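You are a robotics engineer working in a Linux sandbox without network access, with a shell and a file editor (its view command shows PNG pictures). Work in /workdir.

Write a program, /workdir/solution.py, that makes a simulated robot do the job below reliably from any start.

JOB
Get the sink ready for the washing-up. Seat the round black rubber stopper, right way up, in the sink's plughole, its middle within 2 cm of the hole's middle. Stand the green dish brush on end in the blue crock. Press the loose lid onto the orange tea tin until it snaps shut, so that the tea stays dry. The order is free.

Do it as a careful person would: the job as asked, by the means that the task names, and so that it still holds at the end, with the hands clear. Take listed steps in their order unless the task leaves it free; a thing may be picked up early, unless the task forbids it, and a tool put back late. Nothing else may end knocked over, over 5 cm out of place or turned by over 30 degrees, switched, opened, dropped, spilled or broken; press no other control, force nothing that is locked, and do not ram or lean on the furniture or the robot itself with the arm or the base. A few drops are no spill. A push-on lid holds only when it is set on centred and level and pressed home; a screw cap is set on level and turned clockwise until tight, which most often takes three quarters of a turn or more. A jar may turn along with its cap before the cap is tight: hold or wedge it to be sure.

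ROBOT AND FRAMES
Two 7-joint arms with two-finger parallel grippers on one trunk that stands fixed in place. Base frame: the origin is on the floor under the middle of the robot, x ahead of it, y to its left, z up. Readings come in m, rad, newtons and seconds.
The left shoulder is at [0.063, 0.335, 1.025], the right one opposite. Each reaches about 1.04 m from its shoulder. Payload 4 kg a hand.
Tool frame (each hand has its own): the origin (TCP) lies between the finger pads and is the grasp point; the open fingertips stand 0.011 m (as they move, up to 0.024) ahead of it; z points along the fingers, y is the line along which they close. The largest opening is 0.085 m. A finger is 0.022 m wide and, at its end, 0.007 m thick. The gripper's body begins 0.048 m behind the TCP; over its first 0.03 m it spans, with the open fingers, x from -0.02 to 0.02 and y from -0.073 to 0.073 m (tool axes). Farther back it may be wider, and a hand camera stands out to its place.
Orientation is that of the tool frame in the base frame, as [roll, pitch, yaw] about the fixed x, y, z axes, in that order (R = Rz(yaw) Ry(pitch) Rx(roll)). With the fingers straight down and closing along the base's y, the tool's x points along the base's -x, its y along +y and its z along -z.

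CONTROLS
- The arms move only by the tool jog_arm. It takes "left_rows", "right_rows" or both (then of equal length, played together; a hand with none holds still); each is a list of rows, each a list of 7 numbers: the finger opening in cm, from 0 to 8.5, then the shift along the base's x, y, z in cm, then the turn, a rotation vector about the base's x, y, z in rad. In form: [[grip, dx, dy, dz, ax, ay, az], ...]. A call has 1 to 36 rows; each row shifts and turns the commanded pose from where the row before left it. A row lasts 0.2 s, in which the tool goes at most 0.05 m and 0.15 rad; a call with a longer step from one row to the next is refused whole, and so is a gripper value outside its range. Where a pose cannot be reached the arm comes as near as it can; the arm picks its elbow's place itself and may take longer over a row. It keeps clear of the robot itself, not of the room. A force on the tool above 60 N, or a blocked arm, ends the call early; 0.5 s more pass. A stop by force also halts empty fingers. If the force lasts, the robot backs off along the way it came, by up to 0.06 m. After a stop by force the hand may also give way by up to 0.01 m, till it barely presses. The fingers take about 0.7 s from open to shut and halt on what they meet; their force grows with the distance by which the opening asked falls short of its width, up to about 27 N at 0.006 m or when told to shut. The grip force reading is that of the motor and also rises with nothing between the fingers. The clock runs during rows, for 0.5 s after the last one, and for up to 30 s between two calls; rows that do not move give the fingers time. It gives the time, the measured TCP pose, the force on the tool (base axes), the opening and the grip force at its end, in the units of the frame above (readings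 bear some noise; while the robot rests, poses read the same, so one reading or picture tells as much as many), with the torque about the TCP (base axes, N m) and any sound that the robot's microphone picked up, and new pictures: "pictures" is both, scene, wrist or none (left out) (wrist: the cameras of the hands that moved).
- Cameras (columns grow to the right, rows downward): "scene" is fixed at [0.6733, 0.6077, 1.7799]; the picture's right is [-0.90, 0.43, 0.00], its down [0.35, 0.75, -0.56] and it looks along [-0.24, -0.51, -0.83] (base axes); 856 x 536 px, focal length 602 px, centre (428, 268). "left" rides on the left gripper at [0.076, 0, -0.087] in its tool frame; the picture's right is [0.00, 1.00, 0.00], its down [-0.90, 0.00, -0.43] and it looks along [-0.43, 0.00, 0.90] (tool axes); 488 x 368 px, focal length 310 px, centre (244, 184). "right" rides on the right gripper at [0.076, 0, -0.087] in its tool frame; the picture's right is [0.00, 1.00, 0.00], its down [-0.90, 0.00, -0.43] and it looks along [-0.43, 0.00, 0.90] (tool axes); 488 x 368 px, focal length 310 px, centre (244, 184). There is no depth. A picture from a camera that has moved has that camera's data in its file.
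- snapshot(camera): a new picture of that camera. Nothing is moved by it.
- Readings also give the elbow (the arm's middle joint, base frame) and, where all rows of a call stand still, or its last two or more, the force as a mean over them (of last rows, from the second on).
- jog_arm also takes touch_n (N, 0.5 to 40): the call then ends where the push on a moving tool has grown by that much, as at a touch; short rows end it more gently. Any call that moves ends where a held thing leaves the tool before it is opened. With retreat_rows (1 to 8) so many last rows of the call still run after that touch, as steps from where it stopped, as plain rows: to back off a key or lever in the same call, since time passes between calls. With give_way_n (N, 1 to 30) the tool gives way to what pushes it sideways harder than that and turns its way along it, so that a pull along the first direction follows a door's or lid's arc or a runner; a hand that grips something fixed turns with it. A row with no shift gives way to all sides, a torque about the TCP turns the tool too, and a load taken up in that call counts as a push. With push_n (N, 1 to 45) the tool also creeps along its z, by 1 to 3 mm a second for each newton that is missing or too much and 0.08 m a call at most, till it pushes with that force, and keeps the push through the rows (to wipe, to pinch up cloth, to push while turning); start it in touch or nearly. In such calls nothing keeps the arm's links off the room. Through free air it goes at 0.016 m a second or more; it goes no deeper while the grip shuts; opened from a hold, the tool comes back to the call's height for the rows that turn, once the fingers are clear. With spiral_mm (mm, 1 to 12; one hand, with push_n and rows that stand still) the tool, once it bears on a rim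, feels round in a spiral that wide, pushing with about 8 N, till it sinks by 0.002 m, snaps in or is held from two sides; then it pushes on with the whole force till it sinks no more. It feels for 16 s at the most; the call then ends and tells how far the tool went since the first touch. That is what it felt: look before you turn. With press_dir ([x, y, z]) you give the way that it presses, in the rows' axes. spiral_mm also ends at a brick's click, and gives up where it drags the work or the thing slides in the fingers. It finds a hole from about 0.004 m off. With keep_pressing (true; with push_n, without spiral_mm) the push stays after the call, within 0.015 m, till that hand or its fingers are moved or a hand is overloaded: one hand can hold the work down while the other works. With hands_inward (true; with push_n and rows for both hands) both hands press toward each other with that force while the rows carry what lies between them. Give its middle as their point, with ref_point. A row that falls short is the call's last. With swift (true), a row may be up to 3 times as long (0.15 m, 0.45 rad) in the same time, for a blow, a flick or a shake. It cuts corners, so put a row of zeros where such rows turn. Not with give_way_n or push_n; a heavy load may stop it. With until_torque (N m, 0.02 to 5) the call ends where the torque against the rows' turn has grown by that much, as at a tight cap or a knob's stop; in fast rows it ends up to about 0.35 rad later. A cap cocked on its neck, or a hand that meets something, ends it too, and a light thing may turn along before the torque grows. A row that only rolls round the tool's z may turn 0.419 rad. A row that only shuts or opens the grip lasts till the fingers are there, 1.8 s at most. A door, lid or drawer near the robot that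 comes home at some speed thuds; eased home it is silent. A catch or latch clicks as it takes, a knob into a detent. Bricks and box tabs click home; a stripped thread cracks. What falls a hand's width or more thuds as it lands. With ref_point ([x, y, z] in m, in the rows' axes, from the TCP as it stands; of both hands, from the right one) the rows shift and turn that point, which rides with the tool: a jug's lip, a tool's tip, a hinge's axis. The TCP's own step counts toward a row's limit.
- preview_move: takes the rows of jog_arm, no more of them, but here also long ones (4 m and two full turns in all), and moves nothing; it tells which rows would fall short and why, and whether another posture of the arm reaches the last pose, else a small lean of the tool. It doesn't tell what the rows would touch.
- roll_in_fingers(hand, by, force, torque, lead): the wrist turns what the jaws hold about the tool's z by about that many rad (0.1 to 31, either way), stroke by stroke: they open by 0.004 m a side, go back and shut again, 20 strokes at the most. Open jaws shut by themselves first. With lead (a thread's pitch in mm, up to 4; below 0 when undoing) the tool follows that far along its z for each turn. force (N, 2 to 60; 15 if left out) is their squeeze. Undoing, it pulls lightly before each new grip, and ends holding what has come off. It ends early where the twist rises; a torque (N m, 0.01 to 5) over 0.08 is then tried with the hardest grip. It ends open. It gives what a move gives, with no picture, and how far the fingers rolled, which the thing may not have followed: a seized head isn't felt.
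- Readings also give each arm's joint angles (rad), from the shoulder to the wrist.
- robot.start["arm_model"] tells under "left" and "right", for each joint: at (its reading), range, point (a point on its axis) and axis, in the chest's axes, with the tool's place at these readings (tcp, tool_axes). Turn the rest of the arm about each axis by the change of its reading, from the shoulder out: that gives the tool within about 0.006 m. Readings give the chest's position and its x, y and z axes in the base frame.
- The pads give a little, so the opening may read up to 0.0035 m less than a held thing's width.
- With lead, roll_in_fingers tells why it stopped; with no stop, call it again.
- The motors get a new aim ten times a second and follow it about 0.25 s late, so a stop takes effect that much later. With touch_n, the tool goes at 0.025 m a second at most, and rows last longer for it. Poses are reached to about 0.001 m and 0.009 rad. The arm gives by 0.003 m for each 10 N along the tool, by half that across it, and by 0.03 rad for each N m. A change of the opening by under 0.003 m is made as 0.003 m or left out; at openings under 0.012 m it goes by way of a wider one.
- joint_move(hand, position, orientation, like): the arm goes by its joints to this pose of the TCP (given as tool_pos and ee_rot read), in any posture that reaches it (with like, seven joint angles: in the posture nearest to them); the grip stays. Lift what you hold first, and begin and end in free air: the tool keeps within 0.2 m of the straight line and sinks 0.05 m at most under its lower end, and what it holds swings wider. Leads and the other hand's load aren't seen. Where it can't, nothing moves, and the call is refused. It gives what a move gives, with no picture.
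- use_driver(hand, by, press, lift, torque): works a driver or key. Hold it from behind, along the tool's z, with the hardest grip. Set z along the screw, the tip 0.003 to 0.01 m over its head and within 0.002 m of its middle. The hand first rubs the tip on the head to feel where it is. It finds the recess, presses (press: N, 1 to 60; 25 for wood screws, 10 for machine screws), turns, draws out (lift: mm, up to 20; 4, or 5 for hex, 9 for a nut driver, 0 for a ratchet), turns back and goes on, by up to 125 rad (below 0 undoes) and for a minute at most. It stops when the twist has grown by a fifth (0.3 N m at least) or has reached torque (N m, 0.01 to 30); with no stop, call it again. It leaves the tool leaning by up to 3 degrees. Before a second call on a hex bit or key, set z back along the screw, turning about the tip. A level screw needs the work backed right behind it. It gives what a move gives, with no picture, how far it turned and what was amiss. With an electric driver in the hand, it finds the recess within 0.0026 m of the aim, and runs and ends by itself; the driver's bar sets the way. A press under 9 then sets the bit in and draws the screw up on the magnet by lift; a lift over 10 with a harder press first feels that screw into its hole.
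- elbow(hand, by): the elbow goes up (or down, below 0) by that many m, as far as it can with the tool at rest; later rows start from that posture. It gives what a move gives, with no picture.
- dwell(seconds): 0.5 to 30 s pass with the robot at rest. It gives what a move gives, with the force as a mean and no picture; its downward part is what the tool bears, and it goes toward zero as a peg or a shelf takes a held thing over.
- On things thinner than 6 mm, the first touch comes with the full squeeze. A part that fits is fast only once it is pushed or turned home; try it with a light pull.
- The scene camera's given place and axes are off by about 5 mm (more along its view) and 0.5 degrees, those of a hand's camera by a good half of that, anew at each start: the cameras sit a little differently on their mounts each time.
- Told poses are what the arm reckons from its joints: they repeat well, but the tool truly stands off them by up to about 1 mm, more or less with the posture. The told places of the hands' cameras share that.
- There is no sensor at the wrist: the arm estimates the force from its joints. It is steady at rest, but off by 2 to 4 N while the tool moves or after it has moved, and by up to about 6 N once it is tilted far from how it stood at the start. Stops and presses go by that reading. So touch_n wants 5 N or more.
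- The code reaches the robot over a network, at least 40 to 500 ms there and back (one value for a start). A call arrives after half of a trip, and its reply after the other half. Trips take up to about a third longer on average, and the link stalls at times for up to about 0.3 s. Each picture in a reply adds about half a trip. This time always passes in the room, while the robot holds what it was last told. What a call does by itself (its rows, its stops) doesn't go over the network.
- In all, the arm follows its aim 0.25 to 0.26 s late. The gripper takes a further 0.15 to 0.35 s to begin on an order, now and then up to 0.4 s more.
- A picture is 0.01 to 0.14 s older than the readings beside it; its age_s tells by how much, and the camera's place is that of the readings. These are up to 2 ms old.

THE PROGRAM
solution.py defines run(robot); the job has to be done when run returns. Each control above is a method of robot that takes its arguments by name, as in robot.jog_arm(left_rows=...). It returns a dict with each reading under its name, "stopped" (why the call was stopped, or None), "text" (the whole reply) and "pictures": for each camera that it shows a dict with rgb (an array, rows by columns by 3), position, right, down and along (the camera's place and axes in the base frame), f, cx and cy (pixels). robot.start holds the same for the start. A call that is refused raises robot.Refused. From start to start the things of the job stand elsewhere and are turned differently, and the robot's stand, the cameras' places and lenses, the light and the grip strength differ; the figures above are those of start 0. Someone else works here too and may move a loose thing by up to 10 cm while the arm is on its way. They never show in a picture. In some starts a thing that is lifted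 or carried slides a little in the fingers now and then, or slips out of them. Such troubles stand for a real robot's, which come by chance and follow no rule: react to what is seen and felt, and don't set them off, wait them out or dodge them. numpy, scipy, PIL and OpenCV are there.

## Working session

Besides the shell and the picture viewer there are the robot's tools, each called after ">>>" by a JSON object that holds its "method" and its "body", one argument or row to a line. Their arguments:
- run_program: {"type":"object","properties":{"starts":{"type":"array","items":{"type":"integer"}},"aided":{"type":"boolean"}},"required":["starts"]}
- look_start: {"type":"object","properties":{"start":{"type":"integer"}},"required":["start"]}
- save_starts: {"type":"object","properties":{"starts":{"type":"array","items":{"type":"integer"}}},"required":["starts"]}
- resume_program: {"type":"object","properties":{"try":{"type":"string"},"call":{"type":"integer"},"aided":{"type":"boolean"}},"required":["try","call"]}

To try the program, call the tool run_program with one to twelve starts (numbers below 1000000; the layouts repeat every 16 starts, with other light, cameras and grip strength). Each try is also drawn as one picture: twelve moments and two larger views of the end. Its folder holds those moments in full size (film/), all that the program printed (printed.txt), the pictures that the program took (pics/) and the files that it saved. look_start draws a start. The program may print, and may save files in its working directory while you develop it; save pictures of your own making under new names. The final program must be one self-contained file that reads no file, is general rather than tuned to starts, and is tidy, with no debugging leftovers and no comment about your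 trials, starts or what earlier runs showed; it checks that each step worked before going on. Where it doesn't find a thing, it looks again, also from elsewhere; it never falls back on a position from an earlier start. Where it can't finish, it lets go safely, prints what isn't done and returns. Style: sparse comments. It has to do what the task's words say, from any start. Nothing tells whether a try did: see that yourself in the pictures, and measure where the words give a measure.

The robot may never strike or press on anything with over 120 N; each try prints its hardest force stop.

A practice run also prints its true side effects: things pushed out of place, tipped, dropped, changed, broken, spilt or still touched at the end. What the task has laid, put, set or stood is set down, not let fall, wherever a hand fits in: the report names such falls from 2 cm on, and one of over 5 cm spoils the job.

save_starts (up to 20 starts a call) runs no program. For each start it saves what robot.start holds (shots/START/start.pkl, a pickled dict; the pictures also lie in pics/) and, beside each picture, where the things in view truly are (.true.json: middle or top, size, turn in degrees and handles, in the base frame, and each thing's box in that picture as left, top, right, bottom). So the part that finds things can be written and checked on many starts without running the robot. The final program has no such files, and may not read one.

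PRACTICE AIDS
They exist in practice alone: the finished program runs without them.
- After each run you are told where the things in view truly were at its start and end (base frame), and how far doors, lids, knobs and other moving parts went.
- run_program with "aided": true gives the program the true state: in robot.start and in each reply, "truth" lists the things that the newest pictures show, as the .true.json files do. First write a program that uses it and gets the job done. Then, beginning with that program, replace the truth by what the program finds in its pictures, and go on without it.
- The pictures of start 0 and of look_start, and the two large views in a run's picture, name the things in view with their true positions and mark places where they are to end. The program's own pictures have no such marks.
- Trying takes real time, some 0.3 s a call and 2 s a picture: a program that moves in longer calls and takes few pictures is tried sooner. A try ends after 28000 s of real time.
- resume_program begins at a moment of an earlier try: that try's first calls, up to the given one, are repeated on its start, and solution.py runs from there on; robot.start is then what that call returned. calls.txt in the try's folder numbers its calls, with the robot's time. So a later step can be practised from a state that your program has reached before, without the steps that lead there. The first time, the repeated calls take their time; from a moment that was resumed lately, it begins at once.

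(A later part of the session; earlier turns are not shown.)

```bash
cd /workdir && ls dev && cat dev/build.sh && cat dev/p0_head.py && cat dev/p4_job.py
```

```text
ba.py
build.sh
c1.py
data.py
e1.py
e2.py
e3.py
e4.py
e5.py
e6.py
e7.py
e8.py
ed.py
exp_base.py
k0.py
lay.py
lib.py
mont.py
o1.py
o2.py
o3.py
old
p0_head.py
p1_vision.py
p2_plan.py
p3_robot.py
p4_job.py
p5_debug.py
p6_inject.py
sb.sh
sm.sh
tb.py
tb2.py
tc.py
tc2.py
te.py
th.py
tl.py
tp.py
tr.py
tr2.py
truth.py
tv.py
tv2.py
tv3.py
tv4.py
tv5.py
util.py
v1.py
v2.py
v3.py
#!/bin/sh
cd /workdir/dev
python3 - "$@" <<'P'
import sys
parts=['p0_head.py','p1_vision.py','p2_plan.py','p3_robot.py','p4_job.py']
s='\n\n\n'.join(open(p).read().strip('\n') for p in parts)+'\n'
if 'final' not in sys.argv: s+=open('p5_debug.py').read()
if 'drop' in sys.argv: s+=f'\nSEED = 0\nDROP = {sys.argv[2:]}\n'+open('p6_inject.py').read()
compile(s,'solution.py','exec')
open('../solution.py','w').write(s)
print(len(s.splitlines()),'lines')
P
"""Get the sink ready: stopper in the plughole, lid on the tea tin, brush in the crock."""
from collections import namedtuple
from contextlib import suppress
from itertools import product

import cv2
import numpy as np
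from scipy.ndimage import map_coordinates
from scipy.optimize import least_squares
from scipy.spatial.transform import Rotation as Rot

X, Y, Z = np.eye(3)
COUNTER, BASIN = 0.832, 0.611
CAMERA = np.array([0.076, 0, -0.087])
SIGHT = np.array([-0.28, 0, 0.96])
OPEN = 0.085
HANDS = ('left', 'right')
OTHER = {'left': 'right', 'right': 'left'}
# Between two places the whole arm and its load stay this high above the counter.
HEADROOM = 0.175

Shape = namedtuple('Shape', 'half corner top')
SHAPES = {
    'plughole': Shape(0.033, 0.033, 0.001),
    'stopper': Shape(0.0425, 0.0425, 0.003),
    'lid': Shape(0.0385, 0.016, 0.0165),
    'tin': Shape(0.036, 0.015, 0.113),
    'crock': Shape(0.057, 0.057, 0.160),
}
# pos is the middle of the thing's foot. A brush's yaw points to its head, and it is flat when on its back.
Thing = namedtuple('Thing', 'pos yaw score flat', defaults=[False])


class Trouble(Exception):
    """A step did not go as planned."""


class Refusal(Trouble):
    """The robot would not make a move."""


def turn(axis, angle):
    return Rot.from_rotvec(np.multiply(axis, angle)).as_matrix()


def heading(yaw):
    return np.array([np.cos(yaw), np.sin(yaw), 0.0])


def unit(v):
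    return v / np.maximum(np.linalg.norm(v, axis=-1, keepdims=True), 1e-9)


def gap(a, b):
    return float(np.linalg.norm(np.subtract(a, b)[:2]))


def downward(yaw):
    """Tool frame with the fingers straight down and the camera on the side of yaw."""
    return turn(Z, yaw) @ np.diag([1.0, -1.0, -1.0])


def aligned(a, b):
    """The least rotation that takes direction a to direction b."""
    return Rot.align_vectors([b], [a])[0].as_matrix()


def brush_spine(brush, along):
    """Points in the middle of a lying brush's handle, so far from its centre toward the head."""
    heights = [0.009] * 4 if brush.flat else [0.006, 0.013, 0.030, 0.032]
    rise = np.interp(along, [-0.11, -0.0575, 0.04, 0.11], heights)
    return brush.pos + np.multiply.outer(along, heading(brush.yaw)) + np.multiply.outer(rise, Z)


# ---------------------------------------------------------------- the job

# Scores from which a match counts: with a second view that agrees, and on its own.
LIKELY = {'plughole': 0.5, 'stopper': 0.6, 'lid': 0.62, 'tin': 0.55, 'crock': 0.55, 'brush': 0.8}
SURE = {'plughole': np.inf, 'stopper': 0.85, 'lid': 0.8, 'tin': np.inf, 'crock': 0.8, 'brush': 0.8}
# Places to look at, from the plughole.
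LOOKOUTS = {COUNTER: [(-0.05, 0.55), (-0.2, 0.8), (0.12, 0.38), (0.12, 0.75), (-0.22, 0.38), (-0.05, 0.95), (0.15, 0)],
            BASIN: [(-0.16, 0.08), (-0.16, -0.1)]}
TRAVEL = COUNTER + HEADROOM + 0.07
CROCK_FLOOR = COUNTER + 0.013
LID_SEAT = COUNTER + 0.1
# Places to hold the brush, from its middle toward its head.
HANDLE, NECK = (-0.08, -0.066, -0.054, -0.042), (0.01, 0.045, 0.055)

Grip = namedtuple('Grip', 'opening thinnest thickest balls')
# held tells how the thing will sit in the tool frame.
Grasp = namedtuple('Grasp', 'p R cost held')


def top_of(name, thing):
    return thing.pos + (SHAPES[name].top if name in SHAPES else 0.02) * Z


def fingertip_drop(R, width):
    """How far the lowest corner of the fingers lies under the TCP."""
    return np.abs(R[2]) @ [0.011, width / 2 + 0.007, finger_tip(width)]


def stopper_grasps(stopper):
    for yaw, lean in product(np.arange(12) * np.pi / 6, (0, -0.2, 0.2)):
        R = downward(yaw) @ turn(Y, lean)
        p = stopper.pos + 0.022 * Z - 0.012 * R[:, 2]
        yield Grasp(p, R, 6 * abs(lean), R.T @ (stopper.pos - p))


def lid_grasps(lid):
    for quarter, lean in product(range(4), (0, -0.25, 0.25)):
        R = downward(lid.yaw + quarter * np.pi / 2) @ turn(Y, lean)
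        p = lid.pos + 0.008 * Z - (fingertip_drop(R, 0.08) - 0.007) * R[:, 2]
        x, _, z = R.T @ (lid.pos - p)
        yield Grasp(p, R, 10 * abs(lean), np.array([x, z, -lean]))


def brush_grasps(brush, holds):
    """Grasps at these places along the brush, whose longer end is then the one to go down."""
    leans = (-0.5, -0.25, 0, 0.2, 0.35, 0.55, 0.75)
    for along, lean, side, roll in product(holds, leans, (0, np.pi), (0, -0.25, 0.25, -0.5, 0.5)):
        end = -np.sign(along)
        down = end * heading(brush.yaw)
        R = turn(down, roll) @ turn(np.cross(down, Z), lean) @ downward(brush.yaw + side)
        spot, tip = brush_spine(brush, [along, 0.108 * end])
        drop = max(fingertip_drop(R, 0.022), fingertip_drop(R, 0.045) - 0.003)
        depth = (brush.pos[2] + 0.001 + drop - spot[2]) / -R[2, 2]
        if depth < 0.022:
            p = spot - depth * R[:, 2]
            bulge = (brush.pos[2] + 0.02 - tip[2]) * (end > 0) * Z
            cost = 250 * max(depth - 0.01, 0) + 3 * abs(roll) + abs(lean - 0.5)
            yield Grasp(p, R, cost, np.array([tip - p, unit(tip - spot), bulge]) @ R)


def lid_balls(held):
    x, z, pitch = held
    middles = np.array(list(product((-0.024, 0, 0.024), (-0.024, 0, 0.024), [-0.008]))) @ turn(Y, pitch).T
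    return np.column_stack([middles + [x, 0, z], np.full(9, 0.018)])


def brush_balls(held):
    tip, line, _ = held
    return np.column_stack([tip - np.outer(np.linspace(0.02, 0.2, 6), line), np.full(6, 0.025)])


def stopper_balls(held):
    return np.array([[*held, 0.02]])


GRIPS = {'stopper': Grip(0.05, 0.008, 0.03, stopper_balls),
         'lid': Grip(OPEN, 0.072, 0.084, lid_balls),
         'brush': Grip(0.045, 0.008, 0.035, brush_balls)}


def stopper_route(hole, held, p, R, middle, spin):
    """Turn the hand in the middle of the basin, then carry the stopper low to the plughole."""
    frames = [turn(Z, share * spin) @ R for share in (0, 0.5, 1)]
    seat = hole.pos + 0.002 * Z - frames[2] @ held
    return ([(p, R)] + [(middle + p[2] * Z, frame) for frame in frames]
            + [(middle + (seat[2] + 0.025) * Z, frames[2]), (seat + 0.025 * Z, frames[2]), (seat, frames[2])])


def lid_route(tin, held, yaw, side):
    """Hook one corner of the tilted lid over the tin's corner, draw it tight, level it and lower it."""
    x, z, pitch = held
    out = heading(yaw + side * np.pi / 4)
    level = downward(yaw) @ turn(Y, -pitch)

    def pose(beyond, height, tilt):
        T = turn(np.cross(Z, out), tilt)
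        middle = top_of('tin', tin) + (0.048 + beyond) * out + height * Z - 0.048 * T @ out
        return middle - T @ level @ [x, 0, z], T @ level

    watch = pose(0, 0.09, 0)[0] - 0.05 * heading(yaw)
    return [(watch, level), pose(0.006, 0.014, 0.19), pose(0.006, -0.005, 0.19), pose(-0.005, -0.005, 0.19),
            pose(-0.005, -0.005, 0), pose(-0.004, -0.022, 0)]


def brush_route(crock, held, yaw, lean, shift):
    """Lower the brush into the crock with the fingers closing along yaw, then draw the hand back and up."""
    tip, line, bulge = held
    line = unit(line * [1, 0, 1])
    across = heading(yaw)
    down = turn(across, lean) @ -Z
    R = np.column_stack([down, across, np.cross(down, across)]) @ np.array([line, Y, np.cross(line, Y)])
    stand = crock.pos * [1, 1, 0] + CROCK_FLOOR * Z - R @ (tip + bulge) + shift * np.cross(across, Z)
    back = stand - 0.06 * R[:, 2]
    return [(stand + 0.195 * Z, R), (stand, R), (back, R), (back + 0.13 * Z, R)]


class Finder(Body):
    """Finds the things with the hands' cameras."""

    def __init__(self, robot):
        super().__init__(robot)
        self.things = self.room.things
        self.doubtful = {'crock', 'tin', 'lid', 'brush'}
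        self.first_views = [self.look(hand, robot.start['pictures'][hand]) for hand in HANDS]

    def accept(self, name, thing, view, earlier, within=0.015):
        """Take a match that is sure, or that a view from elsewhere bears out."""
        agrees = any(gap(thing.pos, other.pos) < within and gap(view.eye, eye) > 0.07
                     for other, eye in earlier if other.score > 0.4)
        earlier.append((thing, view.eye))
        if thing.score > (LIKELY if agrees else SURE)[name]:
            self.things[name] = thing
            return True
        return False

    def find_plughole(self):
        """Take the plughole's place from a close view that another view bears out."""
        region = (0.35, -0.7), (0.9, -0.05)
        earlier = [(match(view, 'plughole', BASIN, *region), view.eye) for view in self.first_views]
        for place in (0.55, -0.33), (0.5, -0.2), (0.48, -0.43), (0.42, -0.3), (0.6, -0.25):
            view = self.peer(np.array([*place, BASIN]), 'right', 0.55)
            if self.accept('plughole', match(view, 'plughole', BASIN, *region), view, earlier, 0.01):
                return view
        raise Trouble('the plughole is not to be found')

    def search(self, names, floors, views=()):
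        """Look around until each of the things is found; a doubtful match gets a closer look."""
        wanted = {name: [] for name in names}
        leads = [(1.0, name, self.things.pop(name)) for name in names if name in self.things]
        lookouts = [self.room.at(*place, floor) for floor in floors for place in LOOKOUTS.get(floor, [])]
        views, closer = list(views), 0
        while wanted:
            leads = sorted((lead for lead in leads if lead[1] in wanted), key=lambda lead: lead[0])
            if views:
                view = views.pop()
            elif leads and closer < 2:
                view, closer = self.glance(top_of(*leads.pop()[1:]), 0.33), closer + 1
            elif lookouts:
                view, closer = self.glance(lookouts.pop(0), 0.48), 0
            else:
                raise Trouble(f'not found: {", ".join(wanted)}')
            for name in list(wanted) if view else []:
                thing = max((match(view, name, floor, *self.room.region(floor)) for floor in floors),
                            key=lambda thing: thing.score)
                if thing.score > 0.4:
                    leads.append((thing.score, name, thing))
                    if self.accept(name, thing, view, wanted[name]):
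                        del wanted[name]

    def glance(self, point, distance):
        """A view of a point by an empty hand, or None if neither gets there."""
        near = 'left' if point[1] > 0 else 'right'
        for hand in (near, OTHER[near]):
            if self.load[hand] is None:
                with suppress(Trouble):
                    if gap(self.pose(OTHER[hand])[0], point) < 0.33:
                        self.park(OTHER[hand])
                    return self.peer(point, hand, distance)
        return None

    def review(self, view, name):
        """Update a thing from a view of its surroundings; tells how far it moved, or None if it doesn't show."""
        known = self.things[name]
        if name == 'brush' and brush_in_place(view, known):
            return 0.0
        thing = match(view, name, known.pos[2], known.pos[:2] - 0.13, known.pos[:2] + 0.13)
        if thing.score < LIKELY[name]:
            return None
        period = {'lid': np.pi / 2, 'tin': np.pi / 2, 'brush': 2 * np.pi}.get(name)
        spin = (thing.yaw - known.yaw + period / 2) % period - period / 2 if period else 0.0
        self.things[name] = thing._replace(yaw=known.yaw + spin)
        return gap(thing.pos, known.pos) + 0.05 * abs(spin)

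    def confirm(self, view, name):
        moved = self.review(view, name)
        if moved is None or moved > 0.018:
            self.doubtful.add(name)
            raise Trouble(f'the {name} is not where it was')
        return self.things[name]


class Job(Finder):
    """The three steps; each can be begun anew after any trouble."""

    def __init__(self, robot):
        super().__init__(robot)
        self.held = self.source = None
        self.pressed = False
        self.setbacks = 0

    def holder(self):
        return next((hand for hand in HANDS if self.load[hand] is not None), None)

    def survey(self):
        """Find the sink and whatever on the counter is in doubt."""
        if 'plughole' not in self.things:
            self.first_views.append(self.find_plughole())
        names = sorted(self.doubtful & {'crock', 'tin'} if not self.first_views else self.doubtful)
        views, self.first_views = self.first_views, []
        self.search(names, [COUNTER], views)
        self.doubtful.clear()

    def way_down(self, p, R):
        """Poses from the travelling height to p; into the basin they lead past the spout."""
        near = p - 0.045 * R[:, 2]
        if p[2] < COUNTER:
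            return [(self.room.at(-0.16, 0.02, z), R) for z in (TRAVEL, 0.76)] + [(near, R), (p, R)]
        top = np.array([near[0] - 0.08 * ramp(near[0] - 0.3 * R[0, 2], 0.62, 0.74), near[1], max(TRAVEL, near[2] + 0.03)])
        return [(top, R), (near, R), (p, R)]

    def pick_plans(self, name, hands, grasps):
        routes = [self.way_down(grasp.p, grasp.R) for grasp in grasps]
        skip = ['handle' if name == 'brush' else name] + ['tin'] * int(self.things[name].pos[2] > COUNTER)
        costs = [grasp.cost + 0.4 * self.setbacks * self.rng.random() for grasp in grasps]
        return [plan for hand in hands for plan in self.plan(hand, routes, costs, GRIPS[name].opening, skip)]

    def pick(self, name, plans, grasps):
        """Take hold of a thing by the best of the plans, looking again on the way down."""
        planned, grip = self.things[name], GRIPS[name]
        plan = self.begin(plans, f'the {name}')
        hand, grasp = plan.hand, grasps[plan.index]
        self.exit[hand] = [p for p, _ in plan.route[-3::-1]]
        if planned.pos[2] > BASIN:
            self.confirm(self.look(hand), name)
        self.set_grip(hand, grip.opening)
        self.follow(hand, plan.route[1:-1])
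        for _ in range(3):
            thing = self.confirm(self.look(hand), name)
            spin = turn(Z, thing.yaw - planned.yaw)
            p, R = thing.pos + spin @ (grasp.p - planned.pos), spin @ grasp.R
            miss = np.linalg.norm(self.pose(hand)[0] - p + 0.045 * R[:, 2])
            self.move(hand, p - 0.045 * R[:, 2], R, within=0.001)
            if miss < 0.005:
                break
        for aside in (0, 0.003, -0.003):
            self.move(hand, p + aside * R[:, 1] - 0.035 * R[:, 2], R, within=0.001)
            if not self.move(hand, p + aside * R[:, 1], R, touch=6) or self.pose(hand)[0][2] < p[2] + 0.004:
                break
            self.move(hand, self.pose(hand)[0] - 0.02 * R[:, 2])
        else:
            raise Trouble(f'a finger came down on the {name}')
        self.set_grip(hand, 0)
        if not grip.thinnest < self.width(hand) < grip.thickest:
            self.set_grip(hand, grip.opening)
            raise Trouble(f'the fingers missed the {name}')
        self.held, self.load[hand] = grasp.held, grip.balls(grasp.held)
        self.source = name, self.things.pop(name), p, R
        self.move(hand, self.pose(hand)[0] + 0.025 * Z, step=0.01)

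    def set_down(self):
        """Lay a thing that is still held on a free spot, the way it lay."""
        hand, (name, thing, p, R) = self.holder(), self.source
        if name == 'stopper':
            spots = [self.room.at(x, y, BASIN) for x, y in product((-0.2, -0.16), (-0.06, 0.06))]
        else:
            spots = [self.room.at(x, y, COUNTER) for x, y in product(np.arange(-0.24, 0.1, 0.05), np.arange(0.4, 0.9, 0.05))]
        ends = [thing._replace(pos=spot, yaw=thing.yaw + spin) for spot, spin in product(spots, np.arange(12) * np.pi / 6)]
        routes, costs = [], []
        for end in ends:
            spin = turn(Z, end.yaw - thing.yaw)
            routes.append(self.way_down(end.pos + spin @ (p - thing.pos), spin @ R))
            span = np.outer(np.linspace(-0.16, 0.11, 8), heading(end.yaw)) * (name == 'brush')
            free = self.room.clearance(end.pos + span + 0.14 * Z).min()
            costs.append(5 * ramp(free, 0.14, 0.06) + 3 * gap(end.pos, thing.pos) + self.rng.random()
                         + 2 * (1 - np.cos(end.yaw)) * (name == 'brush') if free > 0.06 else np.inf)
        plan = self.begin(self.plan(hand, routes, costs, GRIPS[name].opening), 'a free spot')
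        self.exit[hand] = [p for p, _ in plan.route[-3::-1]]
        self.follow(hand, plan.route[1:-1])
        p, R = plan.route[-1]
        self.move(hand, p, R, touch=5)
        self.set_grip(hand, GRIPS[name].opening)
        self.things[name] = ends[plan.index]
        self.withdraw(hand)
        self.set_grip(hand, OPEN)

    def seat_stopper(self):
        hand, hole = 'right', self.things['plughole']
        self.search(['stopper'], [BASIN])
        if gap(self.things['stopper'].pos, hole.pos) < 0.01:
            return True
        self.park('left')
        grasps = list(stopper_grasps(self.things['stopper']))
        self.pick('stopper', self.pick_plans('stopper', [hand], grasps), grasps)
        p, R = self.pose(hand)
        middle = self.room.at(-0.13, 0, 0)
        spins = np.arange(-16, 17) * np.pi / 12
        routes = [stopper_route(hole, self.held, p, R, middle, spin) for spin in spins]
        route = self.best(self.plan(hand, routes, 0.2 * np.abs(spins), 0.05, here=True), 'the plughole').route
        self.exit[hand] = [self.room.at(-0.16, 0.02, z) for z in (0.76, TRAVEL)]
        self.follow(hand, route[1:-1])
        seat, R = route[-1]
        if not self.move(hand, seat - 0.012 * Z, R, touch=5) or self.pose(hand)[0][2] > seat[2] + 0.015:
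            raise Trouble('the stopper does not come to rest in the plughole')
        self.set_grip(hand, 0.05)
        self.things['stopper'] = hole
        self.move(hand, seat + 0.06 * Z)
        return gap(self.confirm(self.look(hand), 'stopper').pos, hole.pos) < 0.01

    def close_tin(self):
        hand = 'left'
        self.search(['lid'], [COUNTER, LID_SEAT, BASIN])
        self.park('right')
        lid = self.things['lid']
        on_tin = lid.pos[2] > COUNTER
        if on_tin and not self.pressed:
            return self.press_lid(hand)
        self.pressed = False
        if on_tin:
            lid = self.things['lid'] = lid._replace(pos=lid.pos * [1, 1, 0] + top_of('tin', self.things['tin']) * Z)
        askew = on_tin * unit(lid.pos - top_of('tin', self.things['tin']))
        grasps = [grasp._replace(cost=grasp.cost + 2 * abs(grasp.R[:, 1] @ askew)) for grasp in lid_grasps(lid)]
        self.pick('lid', self.pick_plans('lid', [hand], grasps), grasps)
        if on_tin:
            raise Trouble('the lid lay askew on the tin')
        self.set_lid(hand)
        return self.press_lid(hand)

    def set_lid(self, hand):
        tin = self.things['tin']
        ways = list(product(np.arange(4) * np.pi / 2, (-1, 1)))
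        routes = [lid_route(tin, self.held, tin.yaw + quarter, side)[:4] for quarter, side in ways]
        costs = [1 - route[0][1][:, 0] @ self.pose(hand)[1][:, 0] for route in routes]
        plan = self.begin(self.plan(hand, routes, costs, skip=['tin']), 'the tin')
        quarter, side = ways[plan.index]
        self.exit[hand] = [plan.route[0][0]]
        view = self.look(hand)
        self.held = held_lid(view, *self.pose(hand), self.held)
        self.load[hand] = lid_balls(self.held)
        tin = self.confirm(view.hide(placed(self.load[hand], *self.pose(hand))), 'tin')
        route = lid_route(tin, self.held, tin.yaw + quarter, side)
        self.move(hand, *route[1], step=0.02, within=0.0012)
        for pose in route[2:-1]:
            if self.move(hand, *pose, step=0.003, touch=6):
                break
        touched = self.move(hand, *route[-1], step=0.002, touch=5)
        p, R = self.pose(hand)
        foot = p + R @ [self.held[0], 0, self.held[1]]
        if not touched or foot[2] > LID_SEAT + 0.007:
            raise Trouble('the lid does not slip over the rim')
        self.set_grip(hand, OPEN)
        self.things['tin'] = tin._replace(pos=foot * [1, 1, 0] + COUNTER * Z)
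        self.things['lid'] = tin._replace(pos=foot * [1, 1, 0] + LID_SEAT * Z)
        self.move(hand, p + 0.06 * Z)

    def press_lid(self, hand):
        """Press the seated lid with the shut fingers, harder and harder, until it is heard to snap."""
        if not self.exit[hand]:
            p = top_of('lid', self.things['lid'])
            routes = [self.way_down(p + 0.03 * Z, downward(yaw)) for yaw in np.arange(8) * np.pi / 4]
            route = self.begin(self.plan(hand, routes, np.zeros(8)), 'the tin').route
            self.exit[hand] = [route[0][0]]
            self.follow(hand, route[1:-1])
        lid = self.confirm(self.look(hand), 'lid')
        self.pressed = True
        self.set_grip(hand, 0)
        p = top_of('lid', lid) + finger_tip(0) * Z
        R = downward(np.arctan2(*self.pose(hand)[1][1::-1, 0]))
        self.move(hand, p + 0.018 * Z, R)
        if not self.move(hand, p - 0.008 * Z, R, step=0.004, touch=5) or self.pose(hand)[0][2] > p[2] + 0.008:
            raise Trouble('the lid does not sit on the tin')
        for force in (20, 30, 38, 45):
            if not self.snapped:
                self.rows(hand, np.zeros((10, 6)), push_n=force)
        if not self.snapped:
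            self.rows(hand, [(0, 0, -0.1, 0, 0, 0)] * 4)
        return self.snapped

    def crock_plans(self, hand, held, here=False):
        yaws = [np.arctan2(*self.pose(hand)[1][1::-1, 1])] if here else np.arange(16) * np.pi / 8
        ways = list(product(yaws, (0, -0.1, 0.1, -0.2, 0.2), (0, -0.007, 0.007) if here else [0]))
        routes = [brush_route(self.things['crock'], held, *way) for way in ways]
        costs = [2 + 2 * route[0][1][2, 2] + 2 * abs(way[1]) + 50 * abs(way[2]) for route, way in zip(routes, ways)]
        return self.plan(hand, routes, costs, GRIPS['brush'].opening, ['brush'], here)

    def standing_plans(self, grasps):
        """Plans for those grasps with which the brush can also be stood in the crock."""
        options, plans = {}, []
        for plan in sorted(self.pick_plans('brush', HANDS, grasps), key=lambda plan: plan.cost):
            options.setdefault((plan.hand, plan.index), plan)
        for plan in list(options.values())[:40]:
            if len(plans) < 10:
                plans += [plan._replace(cost=plan.cost + then.cost)
                          for then in self.crock_plans(plan.hand, grasps[plan.index].held)[:1]]
        return plans

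    def pick_brush(self):
        """Take the brush by the handle, as it stands straighter on its head; if it lies badly for that, turn it first."""
        for holds, dearest in ((HANDLE, 5.5), (HANDLE, 7), (HANDLE + NECK, np.inf)):
            self.search(['brush'], [COUNTER, BASIN])
            for hand in HANDS:
                self.park(hand)
            grasps = list(brush_grasps(self.things['brush'], holds))
            plans = [plan for plan in self.standing_plans(grasps) if plan.cost < dearest]
            if plans:
                return self.pick('brush', plans, grasps)
            grasps = list(brush_grasps(self.things['brush'], HANDLE + NECK))
            self.pick('brush', self.pick_plans('brush', HANDS, grasps), grasps)
            self.set_down()
        raise Trouble('no grasp takes the brush to the crock')

    def watch_brush(self, hand):
        """Bring the other hand to see the held brush and the crock from the side."""
        across = np.arctan2(*self.pose(hand)[1][1::-1, 1])
        sights = [(np.cos(dip) * heading(across + side + off) - np.sin(dip) * Z, 2 * abs(off) + 2 * abs(dip - 0.55))
                  for side, off, dip in product((0, np.pi), (0, -0.4, 0.4, -0.8, 0.8), (0.4, 0.6, 0.8))]
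        return self.peer(top_of('crock', self.things['crock']) + 0.07 * Z, OTHER[hand], 0.36, sights)

    def lower_brush(self, hand):
        self.park(OTHER[hand])
        self.begin(self.crock_plans(hand, self.held), 'the crock')
        view = self.watch_brush(hand)
        seen = held_brush(view, *self.pose(hand))
        if seen and np.linalg.norm(seen[0]) > np.linalg.norm(self.held[0]) - 0.025:
            self.held[:2] = seen
        self.load[hand] = brush_balls(self.held)
        self.confirm(view, 'crock')
        route = self.best(self.crock_plans(hand, self.held, here=True), 'the crock').route
        self.move(hand, *route[0])
        self.exit[hand] = [route[0][0]]
        stand, R = route[1]
        if not self.move(hand, stand - 0.025 * Z, R, touch=5) or self.pose(hand)[0][2] > stand[2] + 0.03:
            raise Trouble('the brush does not reach the bottom of the crock')
        if (self.review(self.look(OTHER[hand]), 'crock') or 0) > 0.018:
            raise Trouble('the crock is not where it was')
        self.set_grip(hand, GRIPS['brush'].opening)
        self.exit[hand] = [p for p, _ in route[2:]]
        self.withdraw(hand)

    def stand_brush(self):
        if 'brush' not in self.things:
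            self.room.standing = True
            view = self.glance(top_of('crock', self.things['crock']), 0.33)
            if view and brush_in_crock(view, self.things['crock']):
                return True
            self.room.standing = False
        self.pick_brush()
        hand = self.holder()
        self.lower_brush(hand)
        self.room.standing = True
        return brush_in_crock(self.look(OTHER[hand]), self.things['crock'])

    def recover(self):
        """Come to rest aloft, with the empty hands open."""
        for hand, _ in product(HANDS, range(2)):
            with suppress(Trouble):
                if self.load[hand] is not None:
                    self.rows(hand, np.zeros((4, 6)))
                self.withdraw(hand)
                if self.load[hand] is None:
                    self.set_grip(hand, OPEN)

    def attempt(self, step, tries=10):
        for self.setbacks in range(tries):
            try:
                if self.holder():
                    self.set_down()
                self.survey()
                if step():
                    return True
            except Trouble as trouble:
                print(f'Trying again: {trouble}')
            finally:
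                self.recover()
        if self.holder():
            with suppress(Trouble):
                self.set_down()
            self.recover()
        return False


def run(robot):
    job = Job(robot)
    steps = {'seating the stopper in the plughole': job.seat_stopper,
             'snapping the lid onto the tea tin': job.close_tin,
             'standing the brush in the crock': job.stand_brush}
    for aim, step in steps.items():
        if not job.attempt(step):
            print(f'Not done: {aim}')
    for hand in HANDS:
        with suppress(Trouble):
            job.park(hand)
```

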